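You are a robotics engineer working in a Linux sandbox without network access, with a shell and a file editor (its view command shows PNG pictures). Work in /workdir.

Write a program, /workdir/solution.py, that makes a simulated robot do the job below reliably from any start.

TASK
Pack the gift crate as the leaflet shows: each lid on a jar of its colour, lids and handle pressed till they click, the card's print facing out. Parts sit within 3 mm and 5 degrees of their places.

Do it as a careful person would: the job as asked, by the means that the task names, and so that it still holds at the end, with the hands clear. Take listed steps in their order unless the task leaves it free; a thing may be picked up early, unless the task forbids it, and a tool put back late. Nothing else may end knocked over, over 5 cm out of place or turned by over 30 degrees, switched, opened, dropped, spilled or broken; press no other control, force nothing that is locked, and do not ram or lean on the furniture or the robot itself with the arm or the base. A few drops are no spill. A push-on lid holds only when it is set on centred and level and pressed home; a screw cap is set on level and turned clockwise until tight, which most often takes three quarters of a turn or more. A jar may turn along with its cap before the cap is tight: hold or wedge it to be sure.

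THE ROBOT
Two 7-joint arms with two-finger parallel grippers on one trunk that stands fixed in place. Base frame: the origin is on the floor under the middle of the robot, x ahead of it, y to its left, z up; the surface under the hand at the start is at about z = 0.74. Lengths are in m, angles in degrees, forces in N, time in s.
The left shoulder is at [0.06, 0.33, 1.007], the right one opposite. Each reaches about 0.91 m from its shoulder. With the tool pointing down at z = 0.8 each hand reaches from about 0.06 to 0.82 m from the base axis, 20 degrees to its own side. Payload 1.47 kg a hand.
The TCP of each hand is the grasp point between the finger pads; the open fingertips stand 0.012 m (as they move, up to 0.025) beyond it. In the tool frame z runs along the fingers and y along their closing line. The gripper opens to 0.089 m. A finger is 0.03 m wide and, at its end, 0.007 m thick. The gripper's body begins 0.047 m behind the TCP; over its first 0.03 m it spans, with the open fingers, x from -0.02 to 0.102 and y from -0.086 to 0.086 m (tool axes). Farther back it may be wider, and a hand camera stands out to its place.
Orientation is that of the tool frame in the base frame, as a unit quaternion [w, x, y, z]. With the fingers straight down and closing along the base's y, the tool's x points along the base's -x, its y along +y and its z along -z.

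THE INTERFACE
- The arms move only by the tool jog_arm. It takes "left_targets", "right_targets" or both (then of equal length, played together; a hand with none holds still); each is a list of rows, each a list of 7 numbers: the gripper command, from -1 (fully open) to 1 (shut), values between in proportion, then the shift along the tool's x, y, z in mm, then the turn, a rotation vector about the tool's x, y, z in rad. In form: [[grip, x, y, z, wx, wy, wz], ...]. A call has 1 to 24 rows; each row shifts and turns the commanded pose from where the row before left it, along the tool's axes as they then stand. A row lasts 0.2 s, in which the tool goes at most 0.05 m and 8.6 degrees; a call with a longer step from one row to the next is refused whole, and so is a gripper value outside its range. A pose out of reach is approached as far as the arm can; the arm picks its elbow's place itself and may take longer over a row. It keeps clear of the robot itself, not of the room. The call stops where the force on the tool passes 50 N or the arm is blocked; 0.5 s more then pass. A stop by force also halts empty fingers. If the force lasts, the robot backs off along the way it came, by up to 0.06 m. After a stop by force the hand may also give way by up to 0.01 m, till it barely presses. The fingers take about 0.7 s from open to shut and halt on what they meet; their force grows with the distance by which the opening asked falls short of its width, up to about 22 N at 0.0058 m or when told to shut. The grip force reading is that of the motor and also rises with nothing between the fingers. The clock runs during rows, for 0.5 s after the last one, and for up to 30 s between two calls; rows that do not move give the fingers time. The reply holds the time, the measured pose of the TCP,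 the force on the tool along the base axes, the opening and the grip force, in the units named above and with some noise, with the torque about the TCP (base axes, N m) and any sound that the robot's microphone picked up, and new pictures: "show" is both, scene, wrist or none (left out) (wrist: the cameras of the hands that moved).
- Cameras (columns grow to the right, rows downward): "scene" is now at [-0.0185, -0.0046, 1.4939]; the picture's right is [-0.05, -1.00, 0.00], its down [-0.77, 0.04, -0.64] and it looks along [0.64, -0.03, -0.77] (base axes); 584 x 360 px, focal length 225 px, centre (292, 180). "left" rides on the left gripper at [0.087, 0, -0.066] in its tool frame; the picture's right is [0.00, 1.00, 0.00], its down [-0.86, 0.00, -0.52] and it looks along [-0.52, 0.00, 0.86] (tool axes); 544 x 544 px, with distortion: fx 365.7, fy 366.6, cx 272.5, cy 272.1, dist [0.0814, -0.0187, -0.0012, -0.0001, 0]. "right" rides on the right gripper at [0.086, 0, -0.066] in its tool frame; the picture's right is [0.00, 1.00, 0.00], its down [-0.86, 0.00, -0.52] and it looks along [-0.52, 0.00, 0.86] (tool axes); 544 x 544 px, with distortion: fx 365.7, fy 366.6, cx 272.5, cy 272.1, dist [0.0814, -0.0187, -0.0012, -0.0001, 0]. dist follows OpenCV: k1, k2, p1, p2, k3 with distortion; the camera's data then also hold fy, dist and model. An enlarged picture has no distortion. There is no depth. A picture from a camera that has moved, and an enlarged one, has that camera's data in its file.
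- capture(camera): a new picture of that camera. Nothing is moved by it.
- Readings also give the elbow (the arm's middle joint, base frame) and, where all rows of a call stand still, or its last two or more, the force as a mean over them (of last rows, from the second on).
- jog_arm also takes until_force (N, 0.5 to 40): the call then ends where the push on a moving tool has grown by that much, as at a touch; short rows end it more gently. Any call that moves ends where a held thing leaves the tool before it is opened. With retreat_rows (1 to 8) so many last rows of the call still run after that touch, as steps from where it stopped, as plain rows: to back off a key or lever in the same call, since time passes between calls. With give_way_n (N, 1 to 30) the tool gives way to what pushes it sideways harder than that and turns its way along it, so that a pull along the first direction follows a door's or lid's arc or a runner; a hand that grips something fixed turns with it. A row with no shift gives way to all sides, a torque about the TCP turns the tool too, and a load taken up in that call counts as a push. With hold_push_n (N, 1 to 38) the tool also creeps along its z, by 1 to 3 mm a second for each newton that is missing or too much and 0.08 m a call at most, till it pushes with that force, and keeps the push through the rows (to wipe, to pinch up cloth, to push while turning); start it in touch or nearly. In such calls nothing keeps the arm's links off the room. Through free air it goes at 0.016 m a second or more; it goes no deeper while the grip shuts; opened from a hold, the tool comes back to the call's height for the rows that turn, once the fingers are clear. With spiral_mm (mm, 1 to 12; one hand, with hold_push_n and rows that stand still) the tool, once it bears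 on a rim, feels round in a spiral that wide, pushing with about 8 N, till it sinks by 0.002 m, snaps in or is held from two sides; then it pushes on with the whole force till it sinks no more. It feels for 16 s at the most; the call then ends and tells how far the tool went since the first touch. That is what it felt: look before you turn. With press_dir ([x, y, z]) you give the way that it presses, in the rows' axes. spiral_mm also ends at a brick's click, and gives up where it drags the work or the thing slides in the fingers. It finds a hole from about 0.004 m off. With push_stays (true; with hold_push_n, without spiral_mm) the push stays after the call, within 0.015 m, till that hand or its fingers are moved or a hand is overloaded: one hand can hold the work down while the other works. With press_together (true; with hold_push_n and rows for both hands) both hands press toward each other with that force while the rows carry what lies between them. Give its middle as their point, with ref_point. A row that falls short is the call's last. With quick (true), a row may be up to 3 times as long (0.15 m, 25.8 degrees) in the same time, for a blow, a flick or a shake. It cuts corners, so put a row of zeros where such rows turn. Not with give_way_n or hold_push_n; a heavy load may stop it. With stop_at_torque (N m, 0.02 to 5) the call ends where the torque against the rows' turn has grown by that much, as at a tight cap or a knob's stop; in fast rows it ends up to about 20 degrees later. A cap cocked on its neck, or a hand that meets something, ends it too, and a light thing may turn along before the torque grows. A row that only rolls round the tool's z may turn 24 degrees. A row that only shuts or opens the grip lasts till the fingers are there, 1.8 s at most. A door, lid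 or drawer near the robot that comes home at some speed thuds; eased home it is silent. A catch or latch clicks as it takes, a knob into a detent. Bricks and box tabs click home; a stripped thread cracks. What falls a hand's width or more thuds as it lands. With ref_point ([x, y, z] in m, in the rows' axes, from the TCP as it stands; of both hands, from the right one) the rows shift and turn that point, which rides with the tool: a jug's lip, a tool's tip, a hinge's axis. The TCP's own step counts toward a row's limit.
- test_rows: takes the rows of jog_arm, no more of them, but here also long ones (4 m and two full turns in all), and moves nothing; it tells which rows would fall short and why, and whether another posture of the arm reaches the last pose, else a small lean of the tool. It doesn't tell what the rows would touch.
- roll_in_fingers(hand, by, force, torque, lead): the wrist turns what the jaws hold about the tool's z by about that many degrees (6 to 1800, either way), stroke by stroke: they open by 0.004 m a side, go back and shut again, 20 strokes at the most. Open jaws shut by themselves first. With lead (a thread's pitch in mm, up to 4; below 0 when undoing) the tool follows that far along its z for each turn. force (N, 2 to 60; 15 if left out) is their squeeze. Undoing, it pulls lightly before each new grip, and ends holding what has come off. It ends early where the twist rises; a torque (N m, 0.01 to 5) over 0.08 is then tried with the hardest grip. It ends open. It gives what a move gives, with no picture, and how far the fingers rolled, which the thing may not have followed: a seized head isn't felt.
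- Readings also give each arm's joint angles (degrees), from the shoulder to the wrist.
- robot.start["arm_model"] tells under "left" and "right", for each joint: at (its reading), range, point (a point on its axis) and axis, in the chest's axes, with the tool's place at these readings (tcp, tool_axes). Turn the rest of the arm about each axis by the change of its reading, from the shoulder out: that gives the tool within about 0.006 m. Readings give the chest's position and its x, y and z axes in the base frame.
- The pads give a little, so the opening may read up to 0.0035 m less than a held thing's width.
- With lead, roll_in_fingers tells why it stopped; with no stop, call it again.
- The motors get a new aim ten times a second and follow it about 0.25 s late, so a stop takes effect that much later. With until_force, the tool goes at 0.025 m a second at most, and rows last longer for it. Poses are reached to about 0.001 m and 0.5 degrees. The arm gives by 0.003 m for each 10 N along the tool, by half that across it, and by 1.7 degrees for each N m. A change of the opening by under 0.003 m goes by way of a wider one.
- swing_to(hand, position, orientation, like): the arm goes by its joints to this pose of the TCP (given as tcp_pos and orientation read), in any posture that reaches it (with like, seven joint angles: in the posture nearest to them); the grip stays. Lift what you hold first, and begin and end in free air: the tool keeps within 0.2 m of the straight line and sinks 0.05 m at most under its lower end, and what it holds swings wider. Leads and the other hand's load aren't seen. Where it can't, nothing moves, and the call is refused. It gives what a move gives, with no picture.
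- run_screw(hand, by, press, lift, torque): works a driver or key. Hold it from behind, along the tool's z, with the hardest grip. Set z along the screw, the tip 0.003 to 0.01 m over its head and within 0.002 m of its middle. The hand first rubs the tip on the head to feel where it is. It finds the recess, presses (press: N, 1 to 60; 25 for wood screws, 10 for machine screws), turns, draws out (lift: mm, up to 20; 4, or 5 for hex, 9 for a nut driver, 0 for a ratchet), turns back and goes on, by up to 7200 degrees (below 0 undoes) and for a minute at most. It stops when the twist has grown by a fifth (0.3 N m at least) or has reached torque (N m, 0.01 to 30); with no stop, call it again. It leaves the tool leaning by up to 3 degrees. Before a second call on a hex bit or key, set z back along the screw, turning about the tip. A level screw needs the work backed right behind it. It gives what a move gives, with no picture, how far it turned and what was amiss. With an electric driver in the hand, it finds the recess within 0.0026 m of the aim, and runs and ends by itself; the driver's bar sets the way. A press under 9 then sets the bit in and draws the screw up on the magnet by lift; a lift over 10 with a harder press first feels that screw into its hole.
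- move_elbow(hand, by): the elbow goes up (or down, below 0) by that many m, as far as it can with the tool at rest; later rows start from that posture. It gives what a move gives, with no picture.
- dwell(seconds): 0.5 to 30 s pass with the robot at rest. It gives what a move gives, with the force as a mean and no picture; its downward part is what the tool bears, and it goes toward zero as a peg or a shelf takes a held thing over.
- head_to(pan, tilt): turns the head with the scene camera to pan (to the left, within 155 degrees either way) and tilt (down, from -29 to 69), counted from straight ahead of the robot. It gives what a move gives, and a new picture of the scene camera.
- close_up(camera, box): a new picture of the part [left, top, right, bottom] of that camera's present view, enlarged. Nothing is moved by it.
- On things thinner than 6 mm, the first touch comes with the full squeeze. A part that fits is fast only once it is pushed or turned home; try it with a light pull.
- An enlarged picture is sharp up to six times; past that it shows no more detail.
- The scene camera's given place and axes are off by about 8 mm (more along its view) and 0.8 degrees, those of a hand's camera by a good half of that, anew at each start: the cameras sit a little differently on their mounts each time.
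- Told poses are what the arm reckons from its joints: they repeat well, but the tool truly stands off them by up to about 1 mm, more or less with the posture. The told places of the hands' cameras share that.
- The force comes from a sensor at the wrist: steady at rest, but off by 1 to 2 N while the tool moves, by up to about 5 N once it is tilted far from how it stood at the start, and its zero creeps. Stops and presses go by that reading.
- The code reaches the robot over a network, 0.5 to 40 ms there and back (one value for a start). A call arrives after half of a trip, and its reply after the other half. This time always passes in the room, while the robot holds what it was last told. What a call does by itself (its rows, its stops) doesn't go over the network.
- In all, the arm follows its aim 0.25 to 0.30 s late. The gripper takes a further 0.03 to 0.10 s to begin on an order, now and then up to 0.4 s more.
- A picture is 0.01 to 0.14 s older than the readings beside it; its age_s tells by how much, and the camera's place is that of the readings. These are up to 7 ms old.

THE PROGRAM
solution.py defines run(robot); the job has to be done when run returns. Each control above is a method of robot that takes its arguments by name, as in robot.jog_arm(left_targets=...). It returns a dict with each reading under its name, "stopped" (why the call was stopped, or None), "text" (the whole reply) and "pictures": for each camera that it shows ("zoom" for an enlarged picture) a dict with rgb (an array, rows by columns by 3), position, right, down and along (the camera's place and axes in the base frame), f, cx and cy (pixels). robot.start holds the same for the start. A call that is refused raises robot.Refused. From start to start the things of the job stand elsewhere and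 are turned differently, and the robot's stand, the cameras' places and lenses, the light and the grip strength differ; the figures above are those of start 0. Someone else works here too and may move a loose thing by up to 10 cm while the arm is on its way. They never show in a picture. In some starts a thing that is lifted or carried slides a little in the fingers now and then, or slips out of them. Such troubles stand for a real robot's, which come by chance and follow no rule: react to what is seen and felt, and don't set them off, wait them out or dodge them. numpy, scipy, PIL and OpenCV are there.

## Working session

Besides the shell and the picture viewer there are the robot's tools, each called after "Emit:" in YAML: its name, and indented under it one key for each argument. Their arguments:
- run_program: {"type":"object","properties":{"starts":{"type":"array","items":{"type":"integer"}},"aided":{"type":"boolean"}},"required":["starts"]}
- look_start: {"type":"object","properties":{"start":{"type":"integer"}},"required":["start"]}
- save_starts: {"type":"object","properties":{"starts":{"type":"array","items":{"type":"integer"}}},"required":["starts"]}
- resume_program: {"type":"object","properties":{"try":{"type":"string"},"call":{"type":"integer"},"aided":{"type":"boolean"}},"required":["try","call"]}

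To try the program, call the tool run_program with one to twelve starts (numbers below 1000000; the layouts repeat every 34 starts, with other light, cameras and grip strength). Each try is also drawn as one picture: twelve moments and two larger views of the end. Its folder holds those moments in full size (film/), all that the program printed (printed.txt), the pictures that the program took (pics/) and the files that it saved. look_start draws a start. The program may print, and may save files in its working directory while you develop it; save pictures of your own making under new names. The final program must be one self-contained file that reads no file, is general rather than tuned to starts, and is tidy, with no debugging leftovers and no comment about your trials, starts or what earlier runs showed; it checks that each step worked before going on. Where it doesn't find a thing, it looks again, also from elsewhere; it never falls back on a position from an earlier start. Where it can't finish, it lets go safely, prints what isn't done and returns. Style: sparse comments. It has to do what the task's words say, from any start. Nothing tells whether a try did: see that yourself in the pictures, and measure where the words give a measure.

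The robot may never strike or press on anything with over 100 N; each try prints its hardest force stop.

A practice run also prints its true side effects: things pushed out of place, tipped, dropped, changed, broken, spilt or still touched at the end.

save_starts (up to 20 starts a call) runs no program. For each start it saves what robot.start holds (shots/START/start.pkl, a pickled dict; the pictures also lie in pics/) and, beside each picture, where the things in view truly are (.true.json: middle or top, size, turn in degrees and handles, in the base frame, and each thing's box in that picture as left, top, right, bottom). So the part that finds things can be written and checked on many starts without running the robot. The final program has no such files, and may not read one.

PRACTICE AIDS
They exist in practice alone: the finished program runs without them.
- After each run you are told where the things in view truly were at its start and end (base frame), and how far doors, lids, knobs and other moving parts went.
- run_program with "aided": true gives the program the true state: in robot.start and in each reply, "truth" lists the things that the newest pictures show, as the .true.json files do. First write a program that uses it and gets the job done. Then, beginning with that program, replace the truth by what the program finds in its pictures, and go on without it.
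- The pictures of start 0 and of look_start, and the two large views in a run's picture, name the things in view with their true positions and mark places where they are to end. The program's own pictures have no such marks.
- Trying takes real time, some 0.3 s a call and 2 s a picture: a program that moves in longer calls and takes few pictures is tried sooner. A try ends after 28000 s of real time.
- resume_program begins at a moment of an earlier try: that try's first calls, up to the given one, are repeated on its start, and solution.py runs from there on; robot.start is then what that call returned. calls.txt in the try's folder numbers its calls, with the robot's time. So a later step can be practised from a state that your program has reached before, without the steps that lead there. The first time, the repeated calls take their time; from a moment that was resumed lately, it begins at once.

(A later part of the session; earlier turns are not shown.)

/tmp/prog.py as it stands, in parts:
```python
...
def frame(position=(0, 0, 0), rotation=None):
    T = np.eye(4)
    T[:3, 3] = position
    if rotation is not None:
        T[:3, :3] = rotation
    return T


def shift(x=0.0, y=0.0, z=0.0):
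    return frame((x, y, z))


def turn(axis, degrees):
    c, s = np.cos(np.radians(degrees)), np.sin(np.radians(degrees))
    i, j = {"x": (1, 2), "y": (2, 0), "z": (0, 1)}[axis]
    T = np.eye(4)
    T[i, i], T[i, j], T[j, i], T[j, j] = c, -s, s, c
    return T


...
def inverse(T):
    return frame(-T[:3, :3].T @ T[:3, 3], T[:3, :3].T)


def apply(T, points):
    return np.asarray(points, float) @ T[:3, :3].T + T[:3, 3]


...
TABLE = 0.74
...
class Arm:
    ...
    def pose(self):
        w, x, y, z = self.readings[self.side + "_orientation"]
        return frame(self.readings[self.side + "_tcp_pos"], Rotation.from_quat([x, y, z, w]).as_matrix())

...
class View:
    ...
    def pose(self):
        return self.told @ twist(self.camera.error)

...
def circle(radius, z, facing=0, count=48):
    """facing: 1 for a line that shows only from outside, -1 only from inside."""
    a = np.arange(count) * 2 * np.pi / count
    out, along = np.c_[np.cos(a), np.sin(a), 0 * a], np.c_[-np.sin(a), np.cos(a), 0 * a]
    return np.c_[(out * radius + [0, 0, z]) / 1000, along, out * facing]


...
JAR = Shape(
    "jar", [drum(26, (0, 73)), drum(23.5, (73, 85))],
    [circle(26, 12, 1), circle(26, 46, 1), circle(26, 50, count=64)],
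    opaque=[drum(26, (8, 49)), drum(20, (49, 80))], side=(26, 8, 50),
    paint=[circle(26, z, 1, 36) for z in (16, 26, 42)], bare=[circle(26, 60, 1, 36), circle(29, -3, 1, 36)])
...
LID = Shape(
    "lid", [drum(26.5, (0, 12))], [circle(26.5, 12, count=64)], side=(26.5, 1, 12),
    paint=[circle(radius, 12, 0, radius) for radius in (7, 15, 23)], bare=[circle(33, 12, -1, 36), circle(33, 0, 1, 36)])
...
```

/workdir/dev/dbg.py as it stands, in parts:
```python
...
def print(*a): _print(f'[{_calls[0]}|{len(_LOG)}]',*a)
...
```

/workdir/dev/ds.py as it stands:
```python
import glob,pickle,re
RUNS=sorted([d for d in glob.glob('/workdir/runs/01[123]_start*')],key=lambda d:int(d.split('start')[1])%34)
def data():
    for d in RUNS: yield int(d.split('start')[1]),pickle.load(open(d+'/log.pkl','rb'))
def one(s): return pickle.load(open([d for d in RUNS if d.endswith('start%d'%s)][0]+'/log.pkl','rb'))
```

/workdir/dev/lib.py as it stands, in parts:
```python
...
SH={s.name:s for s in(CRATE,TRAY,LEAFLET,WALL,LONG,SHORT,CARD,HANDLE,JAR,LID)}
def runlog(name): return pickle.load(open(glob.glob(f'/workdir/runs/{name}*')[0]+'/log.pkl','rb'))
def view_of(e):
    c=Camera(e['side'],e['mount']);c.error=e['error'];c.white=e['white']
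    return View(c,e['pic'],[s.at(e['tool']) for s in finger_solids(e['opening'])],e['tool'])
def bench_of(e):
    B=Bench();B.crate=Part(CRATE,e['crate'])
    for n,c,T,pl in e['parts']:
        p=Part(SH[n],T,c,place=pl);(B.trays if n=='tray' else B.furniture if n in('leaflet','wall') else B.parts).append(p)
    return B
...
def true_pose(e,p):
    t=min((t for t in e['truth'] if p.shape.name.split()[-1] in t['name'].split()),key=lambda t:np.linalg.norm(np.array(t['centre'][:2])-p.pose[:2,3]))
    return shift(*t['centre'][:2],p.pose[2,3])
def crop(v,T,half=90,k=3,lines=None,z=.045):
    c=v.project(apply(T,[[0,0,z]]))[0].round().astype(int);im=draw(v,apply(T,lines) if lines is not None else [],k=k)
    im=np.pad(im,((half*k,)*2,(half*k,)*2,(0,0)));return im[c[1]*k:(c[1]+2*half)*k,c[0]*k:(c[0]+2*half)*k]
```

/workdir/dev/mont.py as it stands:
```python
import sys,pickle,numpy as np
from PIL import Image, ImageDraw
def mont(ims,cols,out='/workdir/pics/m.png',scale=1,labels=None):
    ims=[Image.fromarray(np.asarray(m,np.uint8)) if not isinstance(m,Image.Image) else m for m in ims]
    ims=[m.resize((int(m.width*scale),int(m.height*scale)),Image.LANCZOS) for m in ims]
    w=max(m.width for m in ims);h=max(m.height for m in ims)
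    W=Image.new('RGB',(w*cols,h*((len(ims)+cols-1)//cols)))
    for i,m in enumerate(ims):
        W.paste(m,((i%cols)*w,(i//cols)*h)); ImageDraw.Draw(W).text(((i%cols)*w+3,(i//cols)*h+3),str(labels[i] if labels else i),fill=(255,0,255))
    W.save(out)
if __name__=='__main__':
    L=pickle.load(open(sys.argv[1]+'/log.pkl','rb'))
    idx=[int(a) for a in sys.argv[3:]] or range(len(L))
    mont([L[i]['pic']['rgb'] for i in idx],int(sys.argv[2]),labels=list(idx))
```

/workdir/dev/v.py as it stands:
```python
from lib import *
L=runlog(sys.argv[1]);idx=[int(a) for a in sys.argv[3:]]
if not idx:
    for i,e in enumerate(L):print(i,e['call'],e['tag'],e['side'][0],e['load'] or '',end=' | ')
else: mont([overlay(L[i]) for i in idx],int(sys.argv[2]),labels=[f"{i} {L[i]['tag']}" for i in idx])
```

View /workdir/runs/016_start3/film.png

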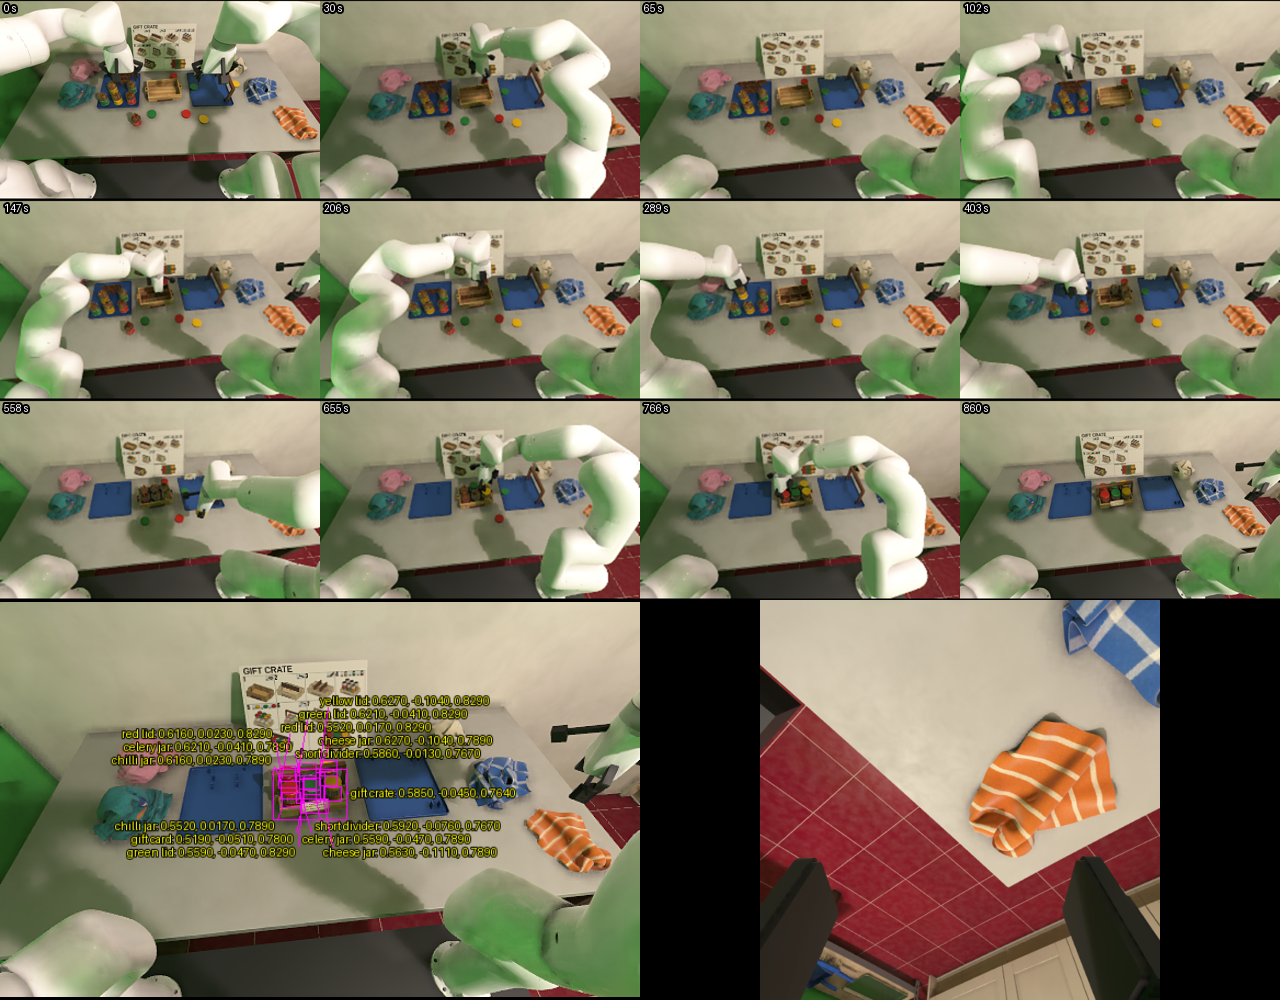

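```bash
cd /workdir/dev; python v.py 016_start11; echo; cat ../runs/016_start11/printed.txt; echo; cat ../runs/016_start3/printed.txt; python v.py 016_start3 | tail -c 1500; cd ../runs/016_start3; head -c 1500 calls.txt
```

```text
0 7 look_at r  | 1 10 look_at r  | 2 13 look_at r  | 3 16 look_at r  | 4 22 look_at l  | 5 25 look_at l  | 6 28 look_at l  | 7 31 look_at l  | 8 41 look_at l  | 9 47 look_at r  | 10 54 fetch l  | 11 66 line_up l ('long divider', '') | 12 80 pack l  | 13 84 fetch l  | 14 101 line_up l ('short divider', '') | 15 115 pack l  | 16 119 fetch l  | 17 131 line_up l ('short divider', '') | 18 145 pack l  | 19 149 fetch l  | 20 164 line_up l ('jar', 'yellow') | 21 178 pack l  | 22 185 fetch r  | 23 202 line_up r ('jar', 'green') | 24 213 pack r  | 25 220 fetch l  | 26 232 line_up l ('jar', 'yellow') | 27 243 pack l  | 28 247 fetch l  | 29 262 line_up l ('jar', 'red') | 30 276 pack l  | 31 280 fetch l  | 32 298 line_up l ('jar', 'green') | 33 311 pack l  | 34 315 fetch l  | 35 332 line_up l ('jar', 'red') | 36 346 pack l  | 37 353 fetch r  | 38 365 line_up r ('lid', 'yellow') | 39 379 pack r  | 40 383 fetch r  | 41 397 line_up r ('lid', 'green') | 42 409 pack r  | 43 413 fetch r  | 44 427 line_up r ('lid', 'yellow') | 45 440 pack r  | 46 444 fetch r  | 47 462 line_up r ('lid', 'red') | 48 520 look_at r ('lid', 'red') | 49 523 look_at r ('lid', 'red') | 50 526 look_at r ('lid', 'red') | 51 529 look_at r ('lid', 'red') | 52 534 look_at l  | 53 537 look_at l  | 54 543 look_at r ('lid', 'red') | 55 548 look_at l  | 56 551 look_at l  | 57 557 line_up r ('lid', 'red') | 58 560 line_up r ('lid', 'red') | 
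[149|20] weak yellow jar 0.65 0.71
[178|22] yellow jar off [2.4 2.4]
[243|28] yellow jar off [1.2 0.9]
[247|29] weak red jar 0.63 0.97
[379|40] yellow lid off [0.4 1.9]
[403|42] green lid (0, 0) short -1.7 snap
[440|46] yellow lid off [0.4 2. ]
[470|48] red lid (0, 0) short 2.3 
[476|48] red lid (1.5, 0) short 2.8 
[483|48] red lid (-1.5, 0) short 3.3 
[490|48] red lid (0, 1.5) short 2.6 
[497|48] red lid (0, -1.5) short 2.7 
[504|48] red lid (3, 0) short 2.4 
[509|48] red lid (-3, 0) short 5.2 
[510|48] Trying again: the red lid would not go home.
[568|59] red lid (0, 0) short 2.7 
[574|59] red lid (1.5, 0) short 2.7 
[581|59] red lid (-1.5, 0) short 2.9 
[588|59] red lid (0, 1.5) short 2.5 
[595|59] red lid (0, -1.5) short 2.8 
[602|59] red lid (3, 0) short 2.6 
[609|59] red lid (-3, 0) short 5.0 
[610|59] Trying again: the red lid would not go home.
[610|59] e "solution.py", line 1487, in run
    try: _run(_Spy(robot))
         ~~~~^^^^^^^^^^^^^
  File "solution.py", line 1460, in run
    Packer(robot).work()
    ~~~~~~~~~~~~~~~~~~^^
  File "solution.py", line 1449, in work
    self.pack(places)
    ~~~~~~~~~^^^^^^^^
  File "solution.py", line 1421, in pack
    self.seat(arm, place)
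    ~~~~~~~~~^^^^^^^^^^^^
  File "solution.py", line 1393, in seat
    raise Trouble(f"the {place} would not go home")
<run_path>.Trouble: the red lid would not go home

[610|59] calls 610 cpu 70

[77|12] long divider (0, 0) short 4.1 
[84|12] long divider (1.5, 0) short 2.6 
[90|12] long divider (-1.5, 0) short 41.8 
[96|12] long divider (0, 1.5) short 40.8 
[102|12] long divider (0, -1.5) short 38.2 
[106|12] long divider (3, 0) short 1.5 
[197|21] yellow jar (0, 0) short 1.5 
[203|22] yellow jar off [0.7 1.6]
[234|25] green jar off [1.5 1.3]
[238|26] weak yellow jar 0.64 0.73
[260|27] yellow jar (0, 0) short 1.7 
[298|32] weak green jar 0.67 0.97
[395|40] yellow lid off [-1.7  1.2]
[424|43] green lid off [-1.   0.9]
[485|49] red lid off [-1.1  1.3]
[512|52] green lid off [0.4 1.5]
[610|61] calls 610 cpu 64
0 7 look_at r  | 1 10 look_at r  | 2 13 look_at r  | 3 16 look_at r  | 4 22 look_at l  | 5 25 look_at l  | 6 28 look_at l  | 7 31 look_at l  | 8 41 look_at l  | 9 47 look_at r  | 10 54 fetch l  | 11 72 line_up l ('long divider', '') | 12 112 pack l  | 13 116 fetch l  | 14 130 line_up l ('short divider', '') | 15 144 pack l  | 16 148 fetch l  | 17 160 line_up l ('short divider', '') | 18 171 pack l  | 19 175 fetch l  | 20 189 line_up l ('jar', 'yellow') | 21 203 pack l  | 22 207 fetch l  | 23 223 line_up l ('jar', 'green') | 24 234 pack l  | 25 238 fetch l  | 26 253 line_up l ('jar', 'yellow') | 27 266 pack l  | 28 270 fetch l  | 29 284 line_up l ('jar', 'red') | 30 294 pack l  | 31 298 fetch l  | 32 312 line_up l ('jar', 'green') | 33 326 pack l  | 34 330 fetch l  | 35 348 line_up l ('jar', 'red') | 36 362 pack l  | 37 369 fetch r  | 38 381 line_up r ('lid', 'yellow') | 39 395 pack r  | 40 399 fetch r  | 41 413 line_up r ('lid', 'green') | 42 424 pack r  | 43 428 fetch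 r  | 44 443 line_up r ('lid', 'yellow') | 45 457 pack r  | 46 461 fetch r  | 47 474 line_up r ('lid', 'red') | 48 485 pack r  | 49 489 fetch r  | 50 502 line_up r ('lid', 'green') | 51 512 pack r  | 52 516 fetch r  | 53 533 line_up r ('lid', 'red') | 54 547 pack r  | 55 551 fetch r  | 56 563 line_up r ('handle', '') | 57 574 pack r  | 58 578 fetch r  | 59 594 line_up r ('card', '') | 60 607 pack r  | 1 2.6 s swing_to
2 5.7 s swing_to
3 6.7 s head_to
4 6.8 s close_up
5 11.5 s jog_arm
6 12.5 s dwell
7 12.5 s capture
8 15.2 s jog_arm
9 16.2 s dwell
10 16.2 s capture
11 19.4 s jog_arm
12 20.5 s dwell
13 20.5 s capture
14 23.9 s jog_arm
15 24.9 s dwell
16 25.0 s capture
17 30.3 s jog_arm
18 34.3 s jog_arm
19 36.0 s swing_to
20 40.4 s jog_arm
21 41.4 s dwell
22 41.4 s capture
23 44.1 s jog_arm
24 45.1 s dwell
25 45.1 s capture
26 48.3 s jog_arm
27 49.4 s dwell
28 49.4 s capture
29 52.8 s jog_arm
30 53.8 s dwell
31 53.8 s capture
32 59.4 s jog_arm
33 63.6 s jog_arm
34 65.3 s swing_to
35 65.3 s close_up
36 65.4 s close_up
37 65.4 s close_up
38 65.5 s close_up
39 69.2 s jog_arm
40 70.3 s dwell
41 70.3 s capture
42 71.2 s jog_arm
43 74.8 s jog_arm
44 75.6 s swing_to
45 79.0 s jog_arm
46 80.0 s dwell
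47 80.0 s capture
48 94.3 s jog_arm
49 97.5 s jog_arm
50 98.3 s swing_to
51 102.0 s jog_arm
52 102.8 s jog_arm
53 103.8 s dwell
54 103.8 s capture
55 106.0 s jog_arm
56 106.8 s jog_arm
57 109.7 s jog_arm
58 110.5 s jog_arm
59 111.3 s jog_arm
60 112.0 s jog_arm
61 112.8 s jog_arm
62 114.8 s jog_arm
63 115.5 s jog_arm
64 116.3 s jog_arm
65 117.0 s jog_arm
66 117.8 s jog_arm
67 119.0 s jog_arm
68 120.1 s jog_arm
69 121.7 s jog_arm
70 124.1 s jog_arm
71 125.1 s dwell
72 125.2 s capture
73 126.1 s jog_arm
74 129.9 s jog_arm
75 130.6 s jog_arm
76 135.4 s jog_arm
77 137.3 s jog_arm
78 139.0 s jog_arm
79 139.8 s jog_arm
80 140.6 s jog_arm
81 141.3 s jog_arm
82 142.1 s jog_arm
83 146.9 s jog_arm
```

```bash
cd /workdir/dev; python v.py 016_start11 3 34 35 36 46 47 58
```

```text
(no output)
```

View /workdir/pics/m.png

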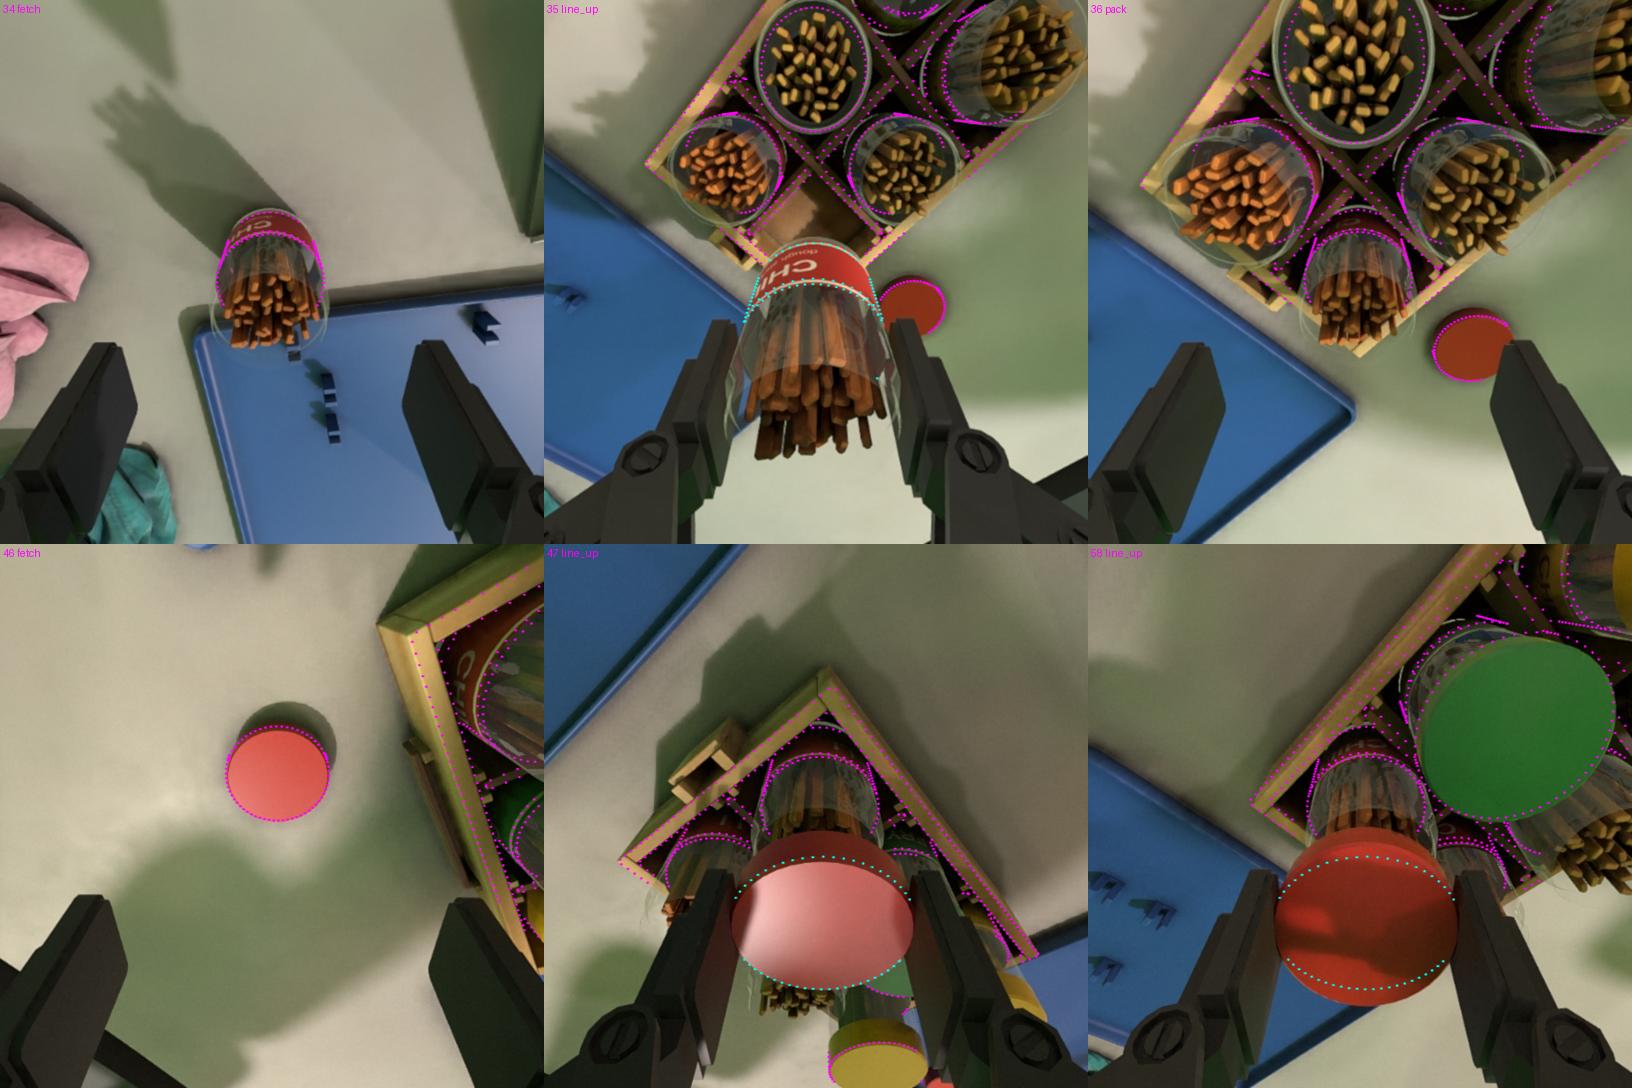

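```bash
cd /workdir/dev; cat > t2.py <<'E'
from lib import *
for n in ('016_start11','016_start3'):
  L=runlog(n)
  print(L[47]['truth'][0])
  for i,e in enumerate(L):
    if e['tag']=='line_up':
        T=e['tool']@e['grasp'];sh=SH[e['load'][0]]
        c=apply(T,[[0,0,{'jar':.0425,'lid':.006,'card':.028,'handle':.06}.get(sh.name,.02)]])[0]
        t=min(e['truth'],key=lambda t:np.linalg.norm(np.array(t['centre'])-c))
        d=np.array(t['centre'])-c
        print(i,e['load'],t['name'],'tool axes',(d@e['tool'][:3,:3]*1000).round(1),t['size'],t['foot_top_z'],'tilt',round(np.degrees(np.arcsin(e['grasp'][0,2]))),round(e['opening'],4))
E
python t2.py
```

```text
{'name': 'gift crate', 'centre': [0.59, -0.061, 0.764], 'size': [0.228, 0.146, 0.048], 'yaw': -90.0, 'tilt': 0, 'foot_top_z': [0.74, 0.788]}
11 ('long divider', '') long divider tool axes [-0.2  0.1  0.2] [0.186, 0.004, 0.04] [0.852, 0.892] tilt 0 0.004
14 ('short divider', '') short divider tool axes [-0.9  0.4 -0.3] [0.004, 0.122, 0.04] [0.853, 0.893] tilt 0 0.004
17 ('short divider', '') short divider tool axes [-0.4  0.4 -0.2] [0.004, 0.122, 0.04] [0.852, 0.892] tilt 0 0.004
20 ('jar', 'yellow') cheese jar tool axes [ 0.3  0.8 -0.3] [0.052, 0.052, 0.085] [0.853, 0.938] tilt 7 0.0512
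23 ('jar', 'green') celery jar tool axes [ 0.4 -1.1 -0.4] [0.052, 0.052, 0.085] [0.85, 0.935] tilt 0 0.0512
26 ('jar', 'yellow') cheese jar tool axes [0.2 0.3 0.1] [0.052, 0.052, 0.085] [0.851, 0.936] tilt 0 0.0516
29 ('jar', 'red') chilli jar tool axes [-0.2  0.2  0.2] [0.052, 0.052, 0.085] [0.851, 0.937] tilt 0 0.0516
32 ('jar', 'green') celery jar tool axes [-1.8  0.2  0.1] [0.052, 0.052, 0.085] [0.852, 0.937] tilt 0 0.0512
35 ('jar', 'red') chilli jar tool axes [-0.9  0.3  0.8] [0.052, 0.052, 0.085] [0.852, 0.937] tilt 7 0.0512
38 ('lid', 'yellow') yellow lid tool axes [ 0.2 -0.2 -0.4] [0.053, 0.053, 0.012] [0.851, 0.864] tilt 0 0.0528
41 ('lid', 'green') green lid tool axes [ 0.4 -0.9 -1.5] [0.053, 0.053, 0.012] [0.852, 0.866] tilt 0 0.0524
44 ('lid', 'yellow') cheese jar tool axes [-9.6 -1.2 67.2] [0.052, 0.052, 0.085] [0.747, 0.832] tilt 7 0.0528
47 ('lid', 'red') red lid tool axes [ 0.6 -0.1 -0.6] [0.053, 0.053, 0.012] [0.852, 0.866] tilt 0 0.052
57 ('lid', 'red') red lid tool axes [ 0.8 -1.  -1.5] [0.053, 0.053, 0.012] [0.845, 0.875] tilt 0 0.052
58 ('lid', 'red') red lid tool axes [-0.2 -0.1 -1.7] [0.053, 0.053, 0.012] [0.845, 0.874] tilt 0 0.052
{'name': 'gift crate', 'centre': [0.585, -0.045, 0.764], 'size': [0.228, 0.146, 0.048], 'yaw': -85.0, 'tilt': 0, 'foot_top_z': [0.74, 0.788]}
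11 ('long divider', '') long divider tool axes [0.8 0.1 2.8] [0.186, 0.004, 0.04] [0.848, 0.892] tilt 0 0.004
14 ('short divider', '') short divider tool axes [ 0.6 -0.3  0.1] [0.004, 0.122, 0.04] [0.851, 0.892] tilt 0 0.004
17 ('short divider', '') short divider tool axes [-0.8 -0.1 -0. ] [0.004, 0.122, 0.04] [0.85, 0.892] tilt 0 0.004
20 ('jar', 'yellow') cheese jar tool axes [-0.   0.2  1.6] [0.052, 0.052, 0.085] [0.852, 0.937] tilt 7 0.0517
23 ('jar', 'green') celery jar tool axes [-0.5  0.4  0.2] [0.052, 0.052, 0.085] [0.851, 0.937] tilt 0 0.0512
26 ('jar', 'yellow') cheese jar tool axes [0.6 0.1 1.1] [0.052, 0.052, 0.085] [0.851, 0.936] tilt 0 0.0512
29 ('jar', 'red') chilli jar tool axes [ 0.5 -0.1 -0.8] [0.052, 0.052, 0.085] [0.852, 0.937] tilt 0 0.0517
32 ('jar', 'green') celery jar tool axes [ 1.7 -0.2 -0. ] [0.052, 0.052, 0.085] [0.85, 0.936] tilt 0 0.0512
35 ('jar', 'red') chilli jar tool axes [0.4 0.6 0.1] [0.052, 0.052, 0.085] [0.851, 0.937] tilt 0 0.0521
38 ('lid', 'yellow') yellow lid tool axes [-0.   0.2 -0.1] [0.053, 0.053, 0.012] [0.851, 0.864] tilt 0 0.0525
41 ('lid', 'green') green lid tool axes [-0.1 -0.  -0.6] [0.053, 0.053, 0.012] [0.852, 0.865] tilt 0 0.0527
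44 ('lid', 'yellow') cheese jar tool axes [ 1.5  2.2 70.8] [0.052, 0.052, 0.085] [0.747, 0.832] tilt 0 0.0527
47 ('lid', 'red') red lid tool axes [ 0.4 -0.2 -0.6] [0.053, 0.053, 0.012] [0.852, 0.865] tilt 0 0.0525
50 ('lid', 'green') green lid tool axes [-0.3  0.  -0.3] [0.053, 0.053, 0.012] [0.852, 0.864] tilt 0 0.0527
53 ('lid', 'red') red lid tool axes [ 0.5 -0.4 -0.1] [0.053, 0.053, 0.012] [0.851, 0.865] tilt 0 0.0525
56 ('handle', '') green lid tool axes [ 1.8 30.8 80.9] [0.053, 0.053, 0.012] [0.823, 0.835] tilt 0 0.0181
59 ('card', '') gift card tool axes [ 0.6 -0.2 -0.1] [0.08, 0.003, 0.056] [0.853, 0.909] tilt 0 0.0027
```

```bash
cd /workdir/dev; cat > t2.py <<'E'
from lib import *
for n in ('016_start11','016_start3'):
  L=runlog(n)
  for i,e in enumerate(L):
    if e['tag'] in('line_up','pack') and i>19:
        B=bench_of(e);tc=[t for t in e['truth'] if 'crate' in t['name']]
        if not tc: continue
        C=frame((*tc[0]['centre'][:2],TABLE))@turn('z',tc[0]['yaw'])@shift(0,.0036,0)
        out=[]
        for t in sorted(e['truth'],key=lambda t:t['name']):
            if 'jar' in t['name']:
                p=apply(inverse(e['crate']),t['centre'])*1000
                if abs(p[0])<100 and abs(p[1])<60 and p[2]<55: out.append(f"{t['name'][:3]}{'+' if p[1]>0 else '-'}({p[0]-round(p[0]/64)*64:.0f},{p[1]-np.sign(p[1])*32:.0f})")
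        held=[t['tilt'] for t in e['truth'] if t['centre'][2]>.845]
        print(i,e['tag'],e['side'][0],e['load'] or '','crate err',((e['crate']-C)[:2,3]*1000).round(1),' '.join(sorted(out)),held)
E
python t2.py
```

```text
20 line_up l ('jar', 'yellow') crate err [0.1 0.1]  [0]
21 pack l  crate err [0.4 0. ] che+(2,0) []
23 line_up r ('jar', 'green') crate err [ 0.3 -0. ] che+(2,1) [0]
24 pack r  crate err [ 1.  -0.4] cel+(-1,-1) che+(1,-0) []
26 line_up l ('jar', 'yellow') crate err [ 0.8 -0.8] cel+(-1,-0) che+(1,0) [0]
27 pack l  crate err [ 0.4 -0.1] cel+(-0,0) che+(2,0) che-(1,0) []
29 line_up l ('jar', 'red') crate err [0.2 0.1] cel+(-0,0) che+(2,0) che-(1,0) [0]
30 pack l  crate err [0.4 0.3] cel+(0,0) che+(2,0) che-(1,0) chi+(0,-0) []
32 line_up l ('jar', 'green') crate err [0.1 0.5] cel+(0,0) che+(2,1) che-(2,1) chi+(0,0) [0]
33 pack l  crate err [0.6 0.1] cel+(-0,-0) cel-(0,-1) che+(2,0) che-(1,0) chi+(-0,-1) []
35 line_up l ('jar', 'red') crate err [ 0.  -0.1] cel+(-0,0) cel-(0,-1) che+(2,1) che-(1,1) chi+(-0,0) [0]
36 pack l  crate err [0.2 0.5] cel+(0,0) cel-(1,-1) che+(2,1) che-(2,1) chi+(0,-0) chi-(1,-0) []
38 line_up r ('lid', 'yellow') crate err [0.3 0.6] cel+(0,0) cel-(1,-1) che+(2,0) che-(2,0) chi+(0,-0) chi-(1,-0) [0]
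39 pack r  crate err [ 0.8 -0.5] cel+(-1,-0) cel-(-0,-1) che+(0,1) che-(1,0) chi+(-1,-1) chi-(-0,-1) []
41 line_up r ('lid', 'green') crate err [ 0.5 -0.4] cel+(-1,-0) cel-(-0,-1) che+(0,1) che-(1,0) chi+(-1,-1) chi-(-0,-1) [0]
42 pack r  crate err [ 0.6 -0.4] cel+(-1,-0) cel-(-0,-1) che+(0,1) che-(1,0) chi+(-1,-1) chi-(-0,-1) []
44 line_up r ('lid', 'yellow') crate err [ 0.7 -0.4] cel+(-1,-0) cel-(-0,-1) che+(0,1) che-(1,0) chi+(-1,-1) chi-(-0,-1) []
45 pack r  crate err [ 0.5 -0.8] cel+(-2,-0) cel-(-1,-1) che+(-0,1) che-(0,1) chi+(-1,-1) chi-(-1,-1) []
47 line_up r ('lid', 'red') crate err [ 1.  -0.7] cel+(-2,-1) cel-(-0,-2) che+(-0,1) che-(1,1) chi+(-1,-1) chi-(-0,-1) [1]
57 line_up r ('lid', 'red') crate err [7.8 0.3] cel+(-1,-7) cel-(1,-8) che+(1,-5) che-(2,-5) chi+(3,-9) chi-(1,-8) [13]
58 line_up r ('lid', 'red') crate err [ 3.5 -0.5] cel+(-2,-3) cel-(-0,-4) che+(0,-2) che-(1,-2) chi+(2,-4) chi-(-0,-3) [14]
20 line_up l ('jar', 'yellow') crate err [-0.4  0.7]  [0]
21 pack l  crate err [-0.5  1.1] che+(0,0) []
23 line_up l ('jar', 'green') crate err [-0.4  0.6] che+(0,0) [0]
24 pack l  crate err [-0.2  0.7] cel+(1,-0) che+(0,0) []
26 line_up l ('jar', 'yellow') crate err [-0.3  0.6] cel+(1,-0) che+(-0,0) [0]
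27 pack l  crate err [-0.4  0.7] cel+(1,-0) che+(-0,0) che-(1,1) []
29 line_up l ('jar', 'red') crate err [-0.2  0.5] cel+(1,-0) che+(-0,0) che-(0,1) [0]
30 pack l  crate err [-0.5  0.8] cel+(1,-0) che+(0,0) che-(1,1) chi+(-0,1) []
32 line_up l ('jar', 'green') crate err [-0.4  0.4] cel+(1,-0) che+(-0,0) che-(0,1) chi+(-1,1) [0]
33 pack l  crate err [-0.4  0.7] cel+(1,-0) cel-(1,2) che+(0,0) che-(0,1) chi+(-0,1) []
35 line_up l ('jar', 'red') crate err [-0.2  0.6] cel+(1,-0) cel-(1,1) che+(-0,0) che-(0,1) chi+(-0,0) [1]
36 pack l  crate err [-0.4  0.7] cel+(1,-0) cel-(1,2) che+(0,0) che-(1,1) chi+(-0,1) chi-(1,0) []
38 line_up r ('lid', 'yellow') crate err [-0.7  0.5] cel+(1,0) cel-(1,2) che+(-0,1) che-(0,1) chi+(-1,1) chi-(1,0) [0]
39 pack r  crate err [ 0.  -0.1] cel+(-0,-0) cel-(0,1) che+(-2,1) che-(-0,1) chi+(-1,0) chi-(0,-0) []
41 line_up r ('lid', 'green') crate err [0.2 0.1] cel+(0,-1) cel-(1,1) che+(-1,1) che-(-0,0) chi+(-1,0) chi-(0,-0) [0]
42 pack r  crate err [0.  0.2] cel+(-1,1) cel-(1,1) che+(-1,1) che-(-0,1) chi+(-1,0) chi-(0,-0) []
44 line_up r ('lid', 'yellow') crate err [-0.1  0. ] cel+(-1,1) cel-(1,1) che+(-2,1) che-(-0,1) chi+(-1,0) chi-(0,0) []
45 pack r  crate err [-0.2 -0.2] cel+(-1,1) cel-(0,1) che+(-2,1) che-(-1,0) chi+(-1,1) chi-(-0,0) []
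47 line_up r ('lid', 'red') crate err [ 0.1 -0.3] cel+(-1,1) cel-(0,1) che+(-2,1) che-(-1,0) chi+(-1,1) chi-(-0,0) [0]
48 pack r  crate err [ 0.3 -0.2] cel+(-1,0) cel-(0,1) che+(-2,1) che-(-1,0) chi+(-1,1) chi-(-0,-0) []
50 line_up r ('lid', 'green') crate err [0.5 0.3] cel+(-0,0) cel-(1,1) che+(-1,0) che-(-0,-0) chi+(-1,1) chi-(0,-0) [0]
51 pack r  crate err [0.3 0.2] cel+(-1,0) cel-(1,1) che+(-1,1) che-(-0,0) chi+(-1,1) chi-(0,-0) []
53 line_up r ('lid', 'red') crate err [0.1 0.4] cel+(-0,0) cel-(1,1) che+(-1,1) che-(0,0) chi+(-1,1) chi-(0,0) [1]
54 pack r  crate err [0.2 0. ] cel+(-1,0) cel-(0,1) che+(-1,1) che-(-0,0) chi+(-1,1) chi-(-1,1) []
56 line_up r ('handle', '') crate err [0.3 0.3] cel+(-0,0) cel-(1,1) che+(-1,1) che-(0,0) chi+(-1,1) chi-(-0,1) []
57 pack r  crate err [0.6 0.4] cel+(-0,0) cel-(-0,2) che+(-1,0) che-(0,-0) chi+(-1,1) chi-(-0,1) []
59 line_up r ('card', '') crate err [-0.1  2.4] cel+(2,1) cel-(2,2) che+(1,1) che-(2,0) chi+(1,1) chi-(2,1) [0]
60 pack r  crate err [0.2 0.6] cel+(-0,0) cel-(0,2) che+(-1,1) che-(0,0) chi+(-0,1) chi-(-0,1) []
```

```bash
cd /workdir/dev; cat > t2.py <<'E'
from lib import *
for n in ('016_start11','016_start3'):
  L=runlog(n)
  for i,e in enumerate(L[:-1]):
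    if e['tag'] in('line_up','pack') and i>19:
        B=bench_of(L[i+1]);B0=bench_of(e);out=[]
        for p in B.parts:
            if p.place is not None and p.shape.side and not any(q.place is not None and np.allclose(q.place,p.place) for q in B0.parts):
                d=true_pose(e,p)[:2,3]-p.pose[:2,3]
                out.append(f"{p} place {(p.place[:2,3]*1000).round(1)} true-est(tool) {(np.r_[d,0]@e['tool'][:3,:3]*1000).round(1)[:2]}")
        print(i,e['tag'],e['side'][0],e['load'] or '',' '.join(out))
E
python t2.py; sed -n 462,475p ../runs/016_start11/calls.txt
```

```text
20 line_up l ('jar', 'yellow') yellow jar place [64. 32.] true-est(tool) [ 0.2 -0.4]
21 pack l  yellow jar place [66.4 34.4] true-est(tool) [-1.9  0.3]
23 line_up r ('jar', 'green') green jar place [ 0. 32.] true-est(tool) [ 0.2 -2.6]
24 pack r  green jar place [-0.6 31.7] true-est(tool) [ 0.5 -0.2]
26 line_up l ('jar', 'yellow') yellow jar place [ 64. -32.] true-est(tool) [1.6 0. ]
27 pack l  yellow jar place [ 65.2 -31.1] true-est(tool) [-0.4  0.3]
29 line_up l ('jar', 'red') red jar place [-64.  32.] true-est(tool) [-0.   0.3]
30 pack l  red jar place [-63.4  32.3] true-est(tool) [-0.3  0.1]
32 line_up l ('jar', 'green') green jar place [  0. -32.] true-est(tool) [-2.  -0.4]
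33 pack l  green jar place [  0.1 -32.4] true-est(tool) [-0.1  0.2]
35 line_up l ('jar', 'red') red jar place [-64. -32.] true-est(tool) [-1.1  0.7]
36 pack l  red jar place [-63.3 -31.4] true-est(tool) [-0.5  0.6]
38 line_up r ('lid', 'yellow') yellow jar place [65.2 32.8] true-est(tool) [-0.4 -0.4] yellow lid place [65.2 32.8] true-est(tool) [1.3 0.8]
39 pack r  yellow lid place [64.4 33.9] true-est(tool) [-0.4 -0.4]
41 line_up r ('lid', 'green') green jar place [-0.5 32.2] true-est(tool) [-0.1 -0.4] green lid place [-0.5 32.2] true-est(tool) [-0.1 -1.8]
42 pack r  green lid place [-0.8 32.4] true-est(tool) [-0.6 -0.4]
44 line_up r ('lid', 'yellow') yellow jar place [ 64.8 -31. ] true-est(tool) [-0.1 -0.7] yellow lid place [ 64.8 -31. ] true-est(tool) [43.9 46.9]
45 pack r  yellow lid place [ 64.4 -30. ] true-est(tool) [45.2 43.5]
47 line_up r ('lid', 'red') red jar place [-65.3  33.3] true-est(tool) [-7.  -6.7]
57 line_up r ('lid', 'red') red jar place [-62.5  29.4] true-est(tool) [-1.7 -1. ]
20 line_up l ('jar', 'yellow') yellow jar place [64. 32.] true-est(tool) [ 1.4 -0.4]
21 pack l  yellow jar place [64.7 33.6] true-est(tool) [-1.4  0.3]
23 line_up l ('jar', 'green') green jar place [ 0. 32.] true-est(tool) [-0.3  0.1]
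24 pack l  green jar place [ 1.5 33.3] true-est(tool) [-1.6  0.7]
26 line_up l ('jar', 'yellow') yellow jar place [ 64. -32.] true-est(tool) [ 1.2 -0.2]
27 pack l  
29 line_up l ('jar', 'red') red jar place [-64.  32.] true-est(tool) [0.9 0.1]
30 pack l  red jar place [-64.1  32.7] true-est(tool) [-0.5 -0.3]
32 line_up l ('jar', 'green') green jar place [ -0. -32.] true-est(tool) [ 2.1 -0.2]
33 pack l  green jar place [  0.6 -31.3] true-est(tool) [ 1. -0.]
35 line_up l ('jar', 'red') red jar place [-64. -32.] true-est(tool) [0.9 0.5]
36 pack l  red jar place [-63.4 -31.7] true-est(tool) [0.2 0.2]
38 line_up r ('lid', 'yellow') yellow jar place [63.4 32. ] true-est(tool) [ 0.1 -0.1] yellow lid place [63.4 32. ] true-est(tool) [-0.2  1.2]
39 pack r  yellow lid place [62.3 33.2] true-est(tool) [-0.3 -0.2]
41 line_up r ('lid', 'green') green jar place [-0.1 31.9] true-est(tool) [-0.6 -0.1] green lid place [-0.1 31.9] true-est(tool) [-0.3  2.1]
42 pack r  green lid place [-1.  32.9] true-est(tool) [-0.2 -0. ]
44 line_up r ('lid', 'yellow') yellow lid place [ 64. -32.] true-est(tool) [47.  44.7]
45 pack r  yellow lid place [ 63.2 -31.3] true-est(tool) [45.5 44.9]
47 line_up r ('lid', 'red') red jar place [-64.7  32.5] true-est(tool) [ 0.2 -0.6] red lid place [-64.7  32.5] true-est(tool) [-0.1  0.8]
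48 pack r  red lid place [-65.1  33.3] true-est(tool) [-0.5  0.1]
50 line_up r ('lid', 'green') green jar place [  0.8 -31.3] true-est(tool) [0.2 0.1] green lid place [  0.8 -31.3] true-est(tool) [0.2 0.1]
51 pack r  green lid place [  0.4 -30.5] true-est(tool) [-0.6  0. ]
53 line_up r ('lid', 'red') red jar place [-64.2 -31.7] true-est(tool) [-0.5 -0.1] red lid place [-64.2 -31.7] true-est(tool) [-0.4 -0.1]
54 pack r  red lid place [-64.3 -31.2] true-est(tool) [ 0.1 -0.2]
56 line_up r ('handle', '') 
57 pack r  
59 line_up r ('card', '') 
462 671.2 s capture
463 672.2 s jog_arm
464 673.6 s jog_arm
465 674.4 s jog_arm
466 675.1 s jog_arm
467 675.9 s jog_arm
468 676.7 s jog_arm
469 678.2 s jog_arm
470 681.0 s jog_arm
471 682.0 s jog_arm
472 682.8 s jog_arm
473 683.6 s jog_arm
474 684.3 s jog_arm
475 685.7 s jog_arm
```

```bash
cd /workdir/dev; cat > t2.py <<'E'
from lib import *
ims=[]
for n,i in (('016_start11',21),('016_start11',47),('016_start3',21),('016_start3',24),('016_start11',20),('016_start11',23)):
    L=runlog(n);e=L[i];v=view_of(e)
    if e['load'] and e['load'][0]=='jar': T=e['tool']@e['grasp']
    else:
        B=bench_of(e);p=min((p for p in B.parts if p.shape is JAR),key=lambda p:np.linalg.norm(p.pose[:2,3]-e['tool'][:2,3]));T=true_pose(e,p)
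    ims.append(crop(v,T,90,3,np.vstack([circle(26,z,count=24) for z in (12,46,50)]+[circle(23.3,85,count=24)])[:,:3]))
mont(ims,3)
E
python t2.py
```

```text
(no output)
```

View /workdir/pics/m.png

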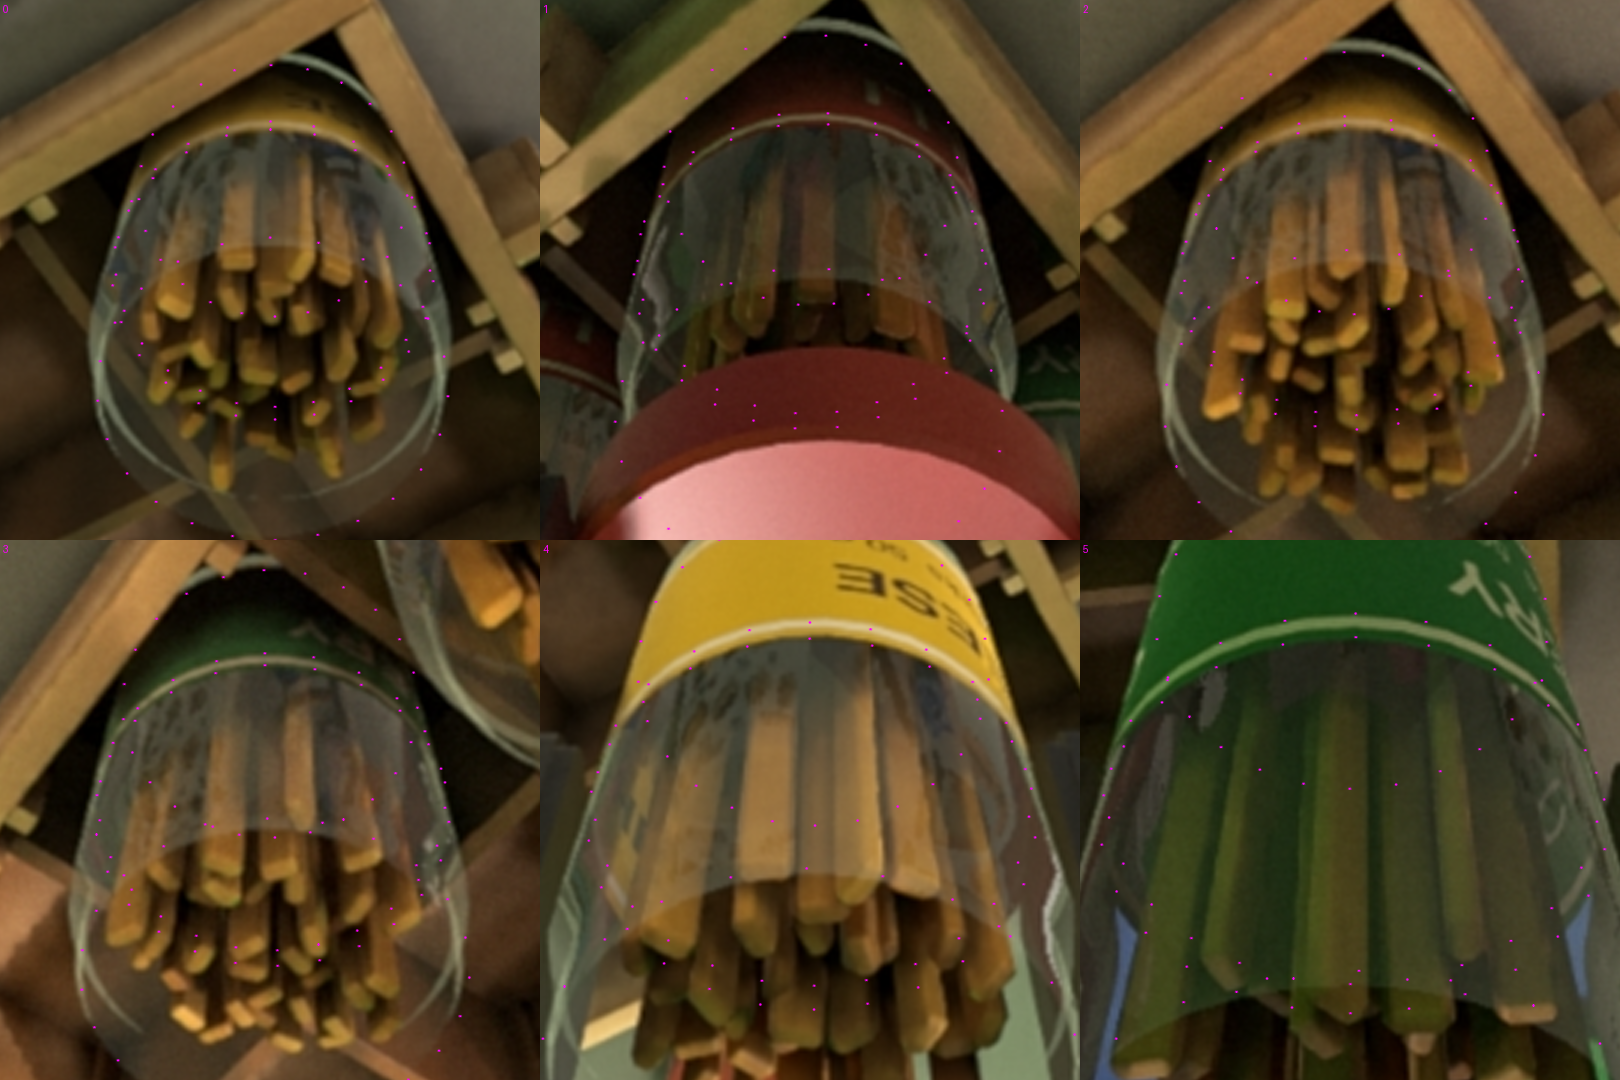

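```bash
cd /workdir/dev; cat > t2.py <<'E'
from lib import *
ims=[]
for n,i in (('016_start3',38),('016_start3',41),('016_start3',50),('016_start3',47),('016_start3',46),('016_start3',48)):
    L=runlog(n);e=L[i];v=view_of(e)
    if e['load']: T=e['tool']@e['grasp']
    else:
        B=bench_of(e);p=min((p for p in B.parts if p.shape is LID),key=lambda p:np.linalg.norm(p.pose[:2,3]-e['tool'][:2,3]));T=true_pose(e,p)
    ims.append(crop(v,T,100 if e['load'] else 66,3 if e['load'] else 4,np.vstack([circle(26.5,z,count=24) for z in (0,12)])[:,:3],z=.006))
mont(ims,3,scale=.85)
E
python t2.py
```

```text
(no output)
```

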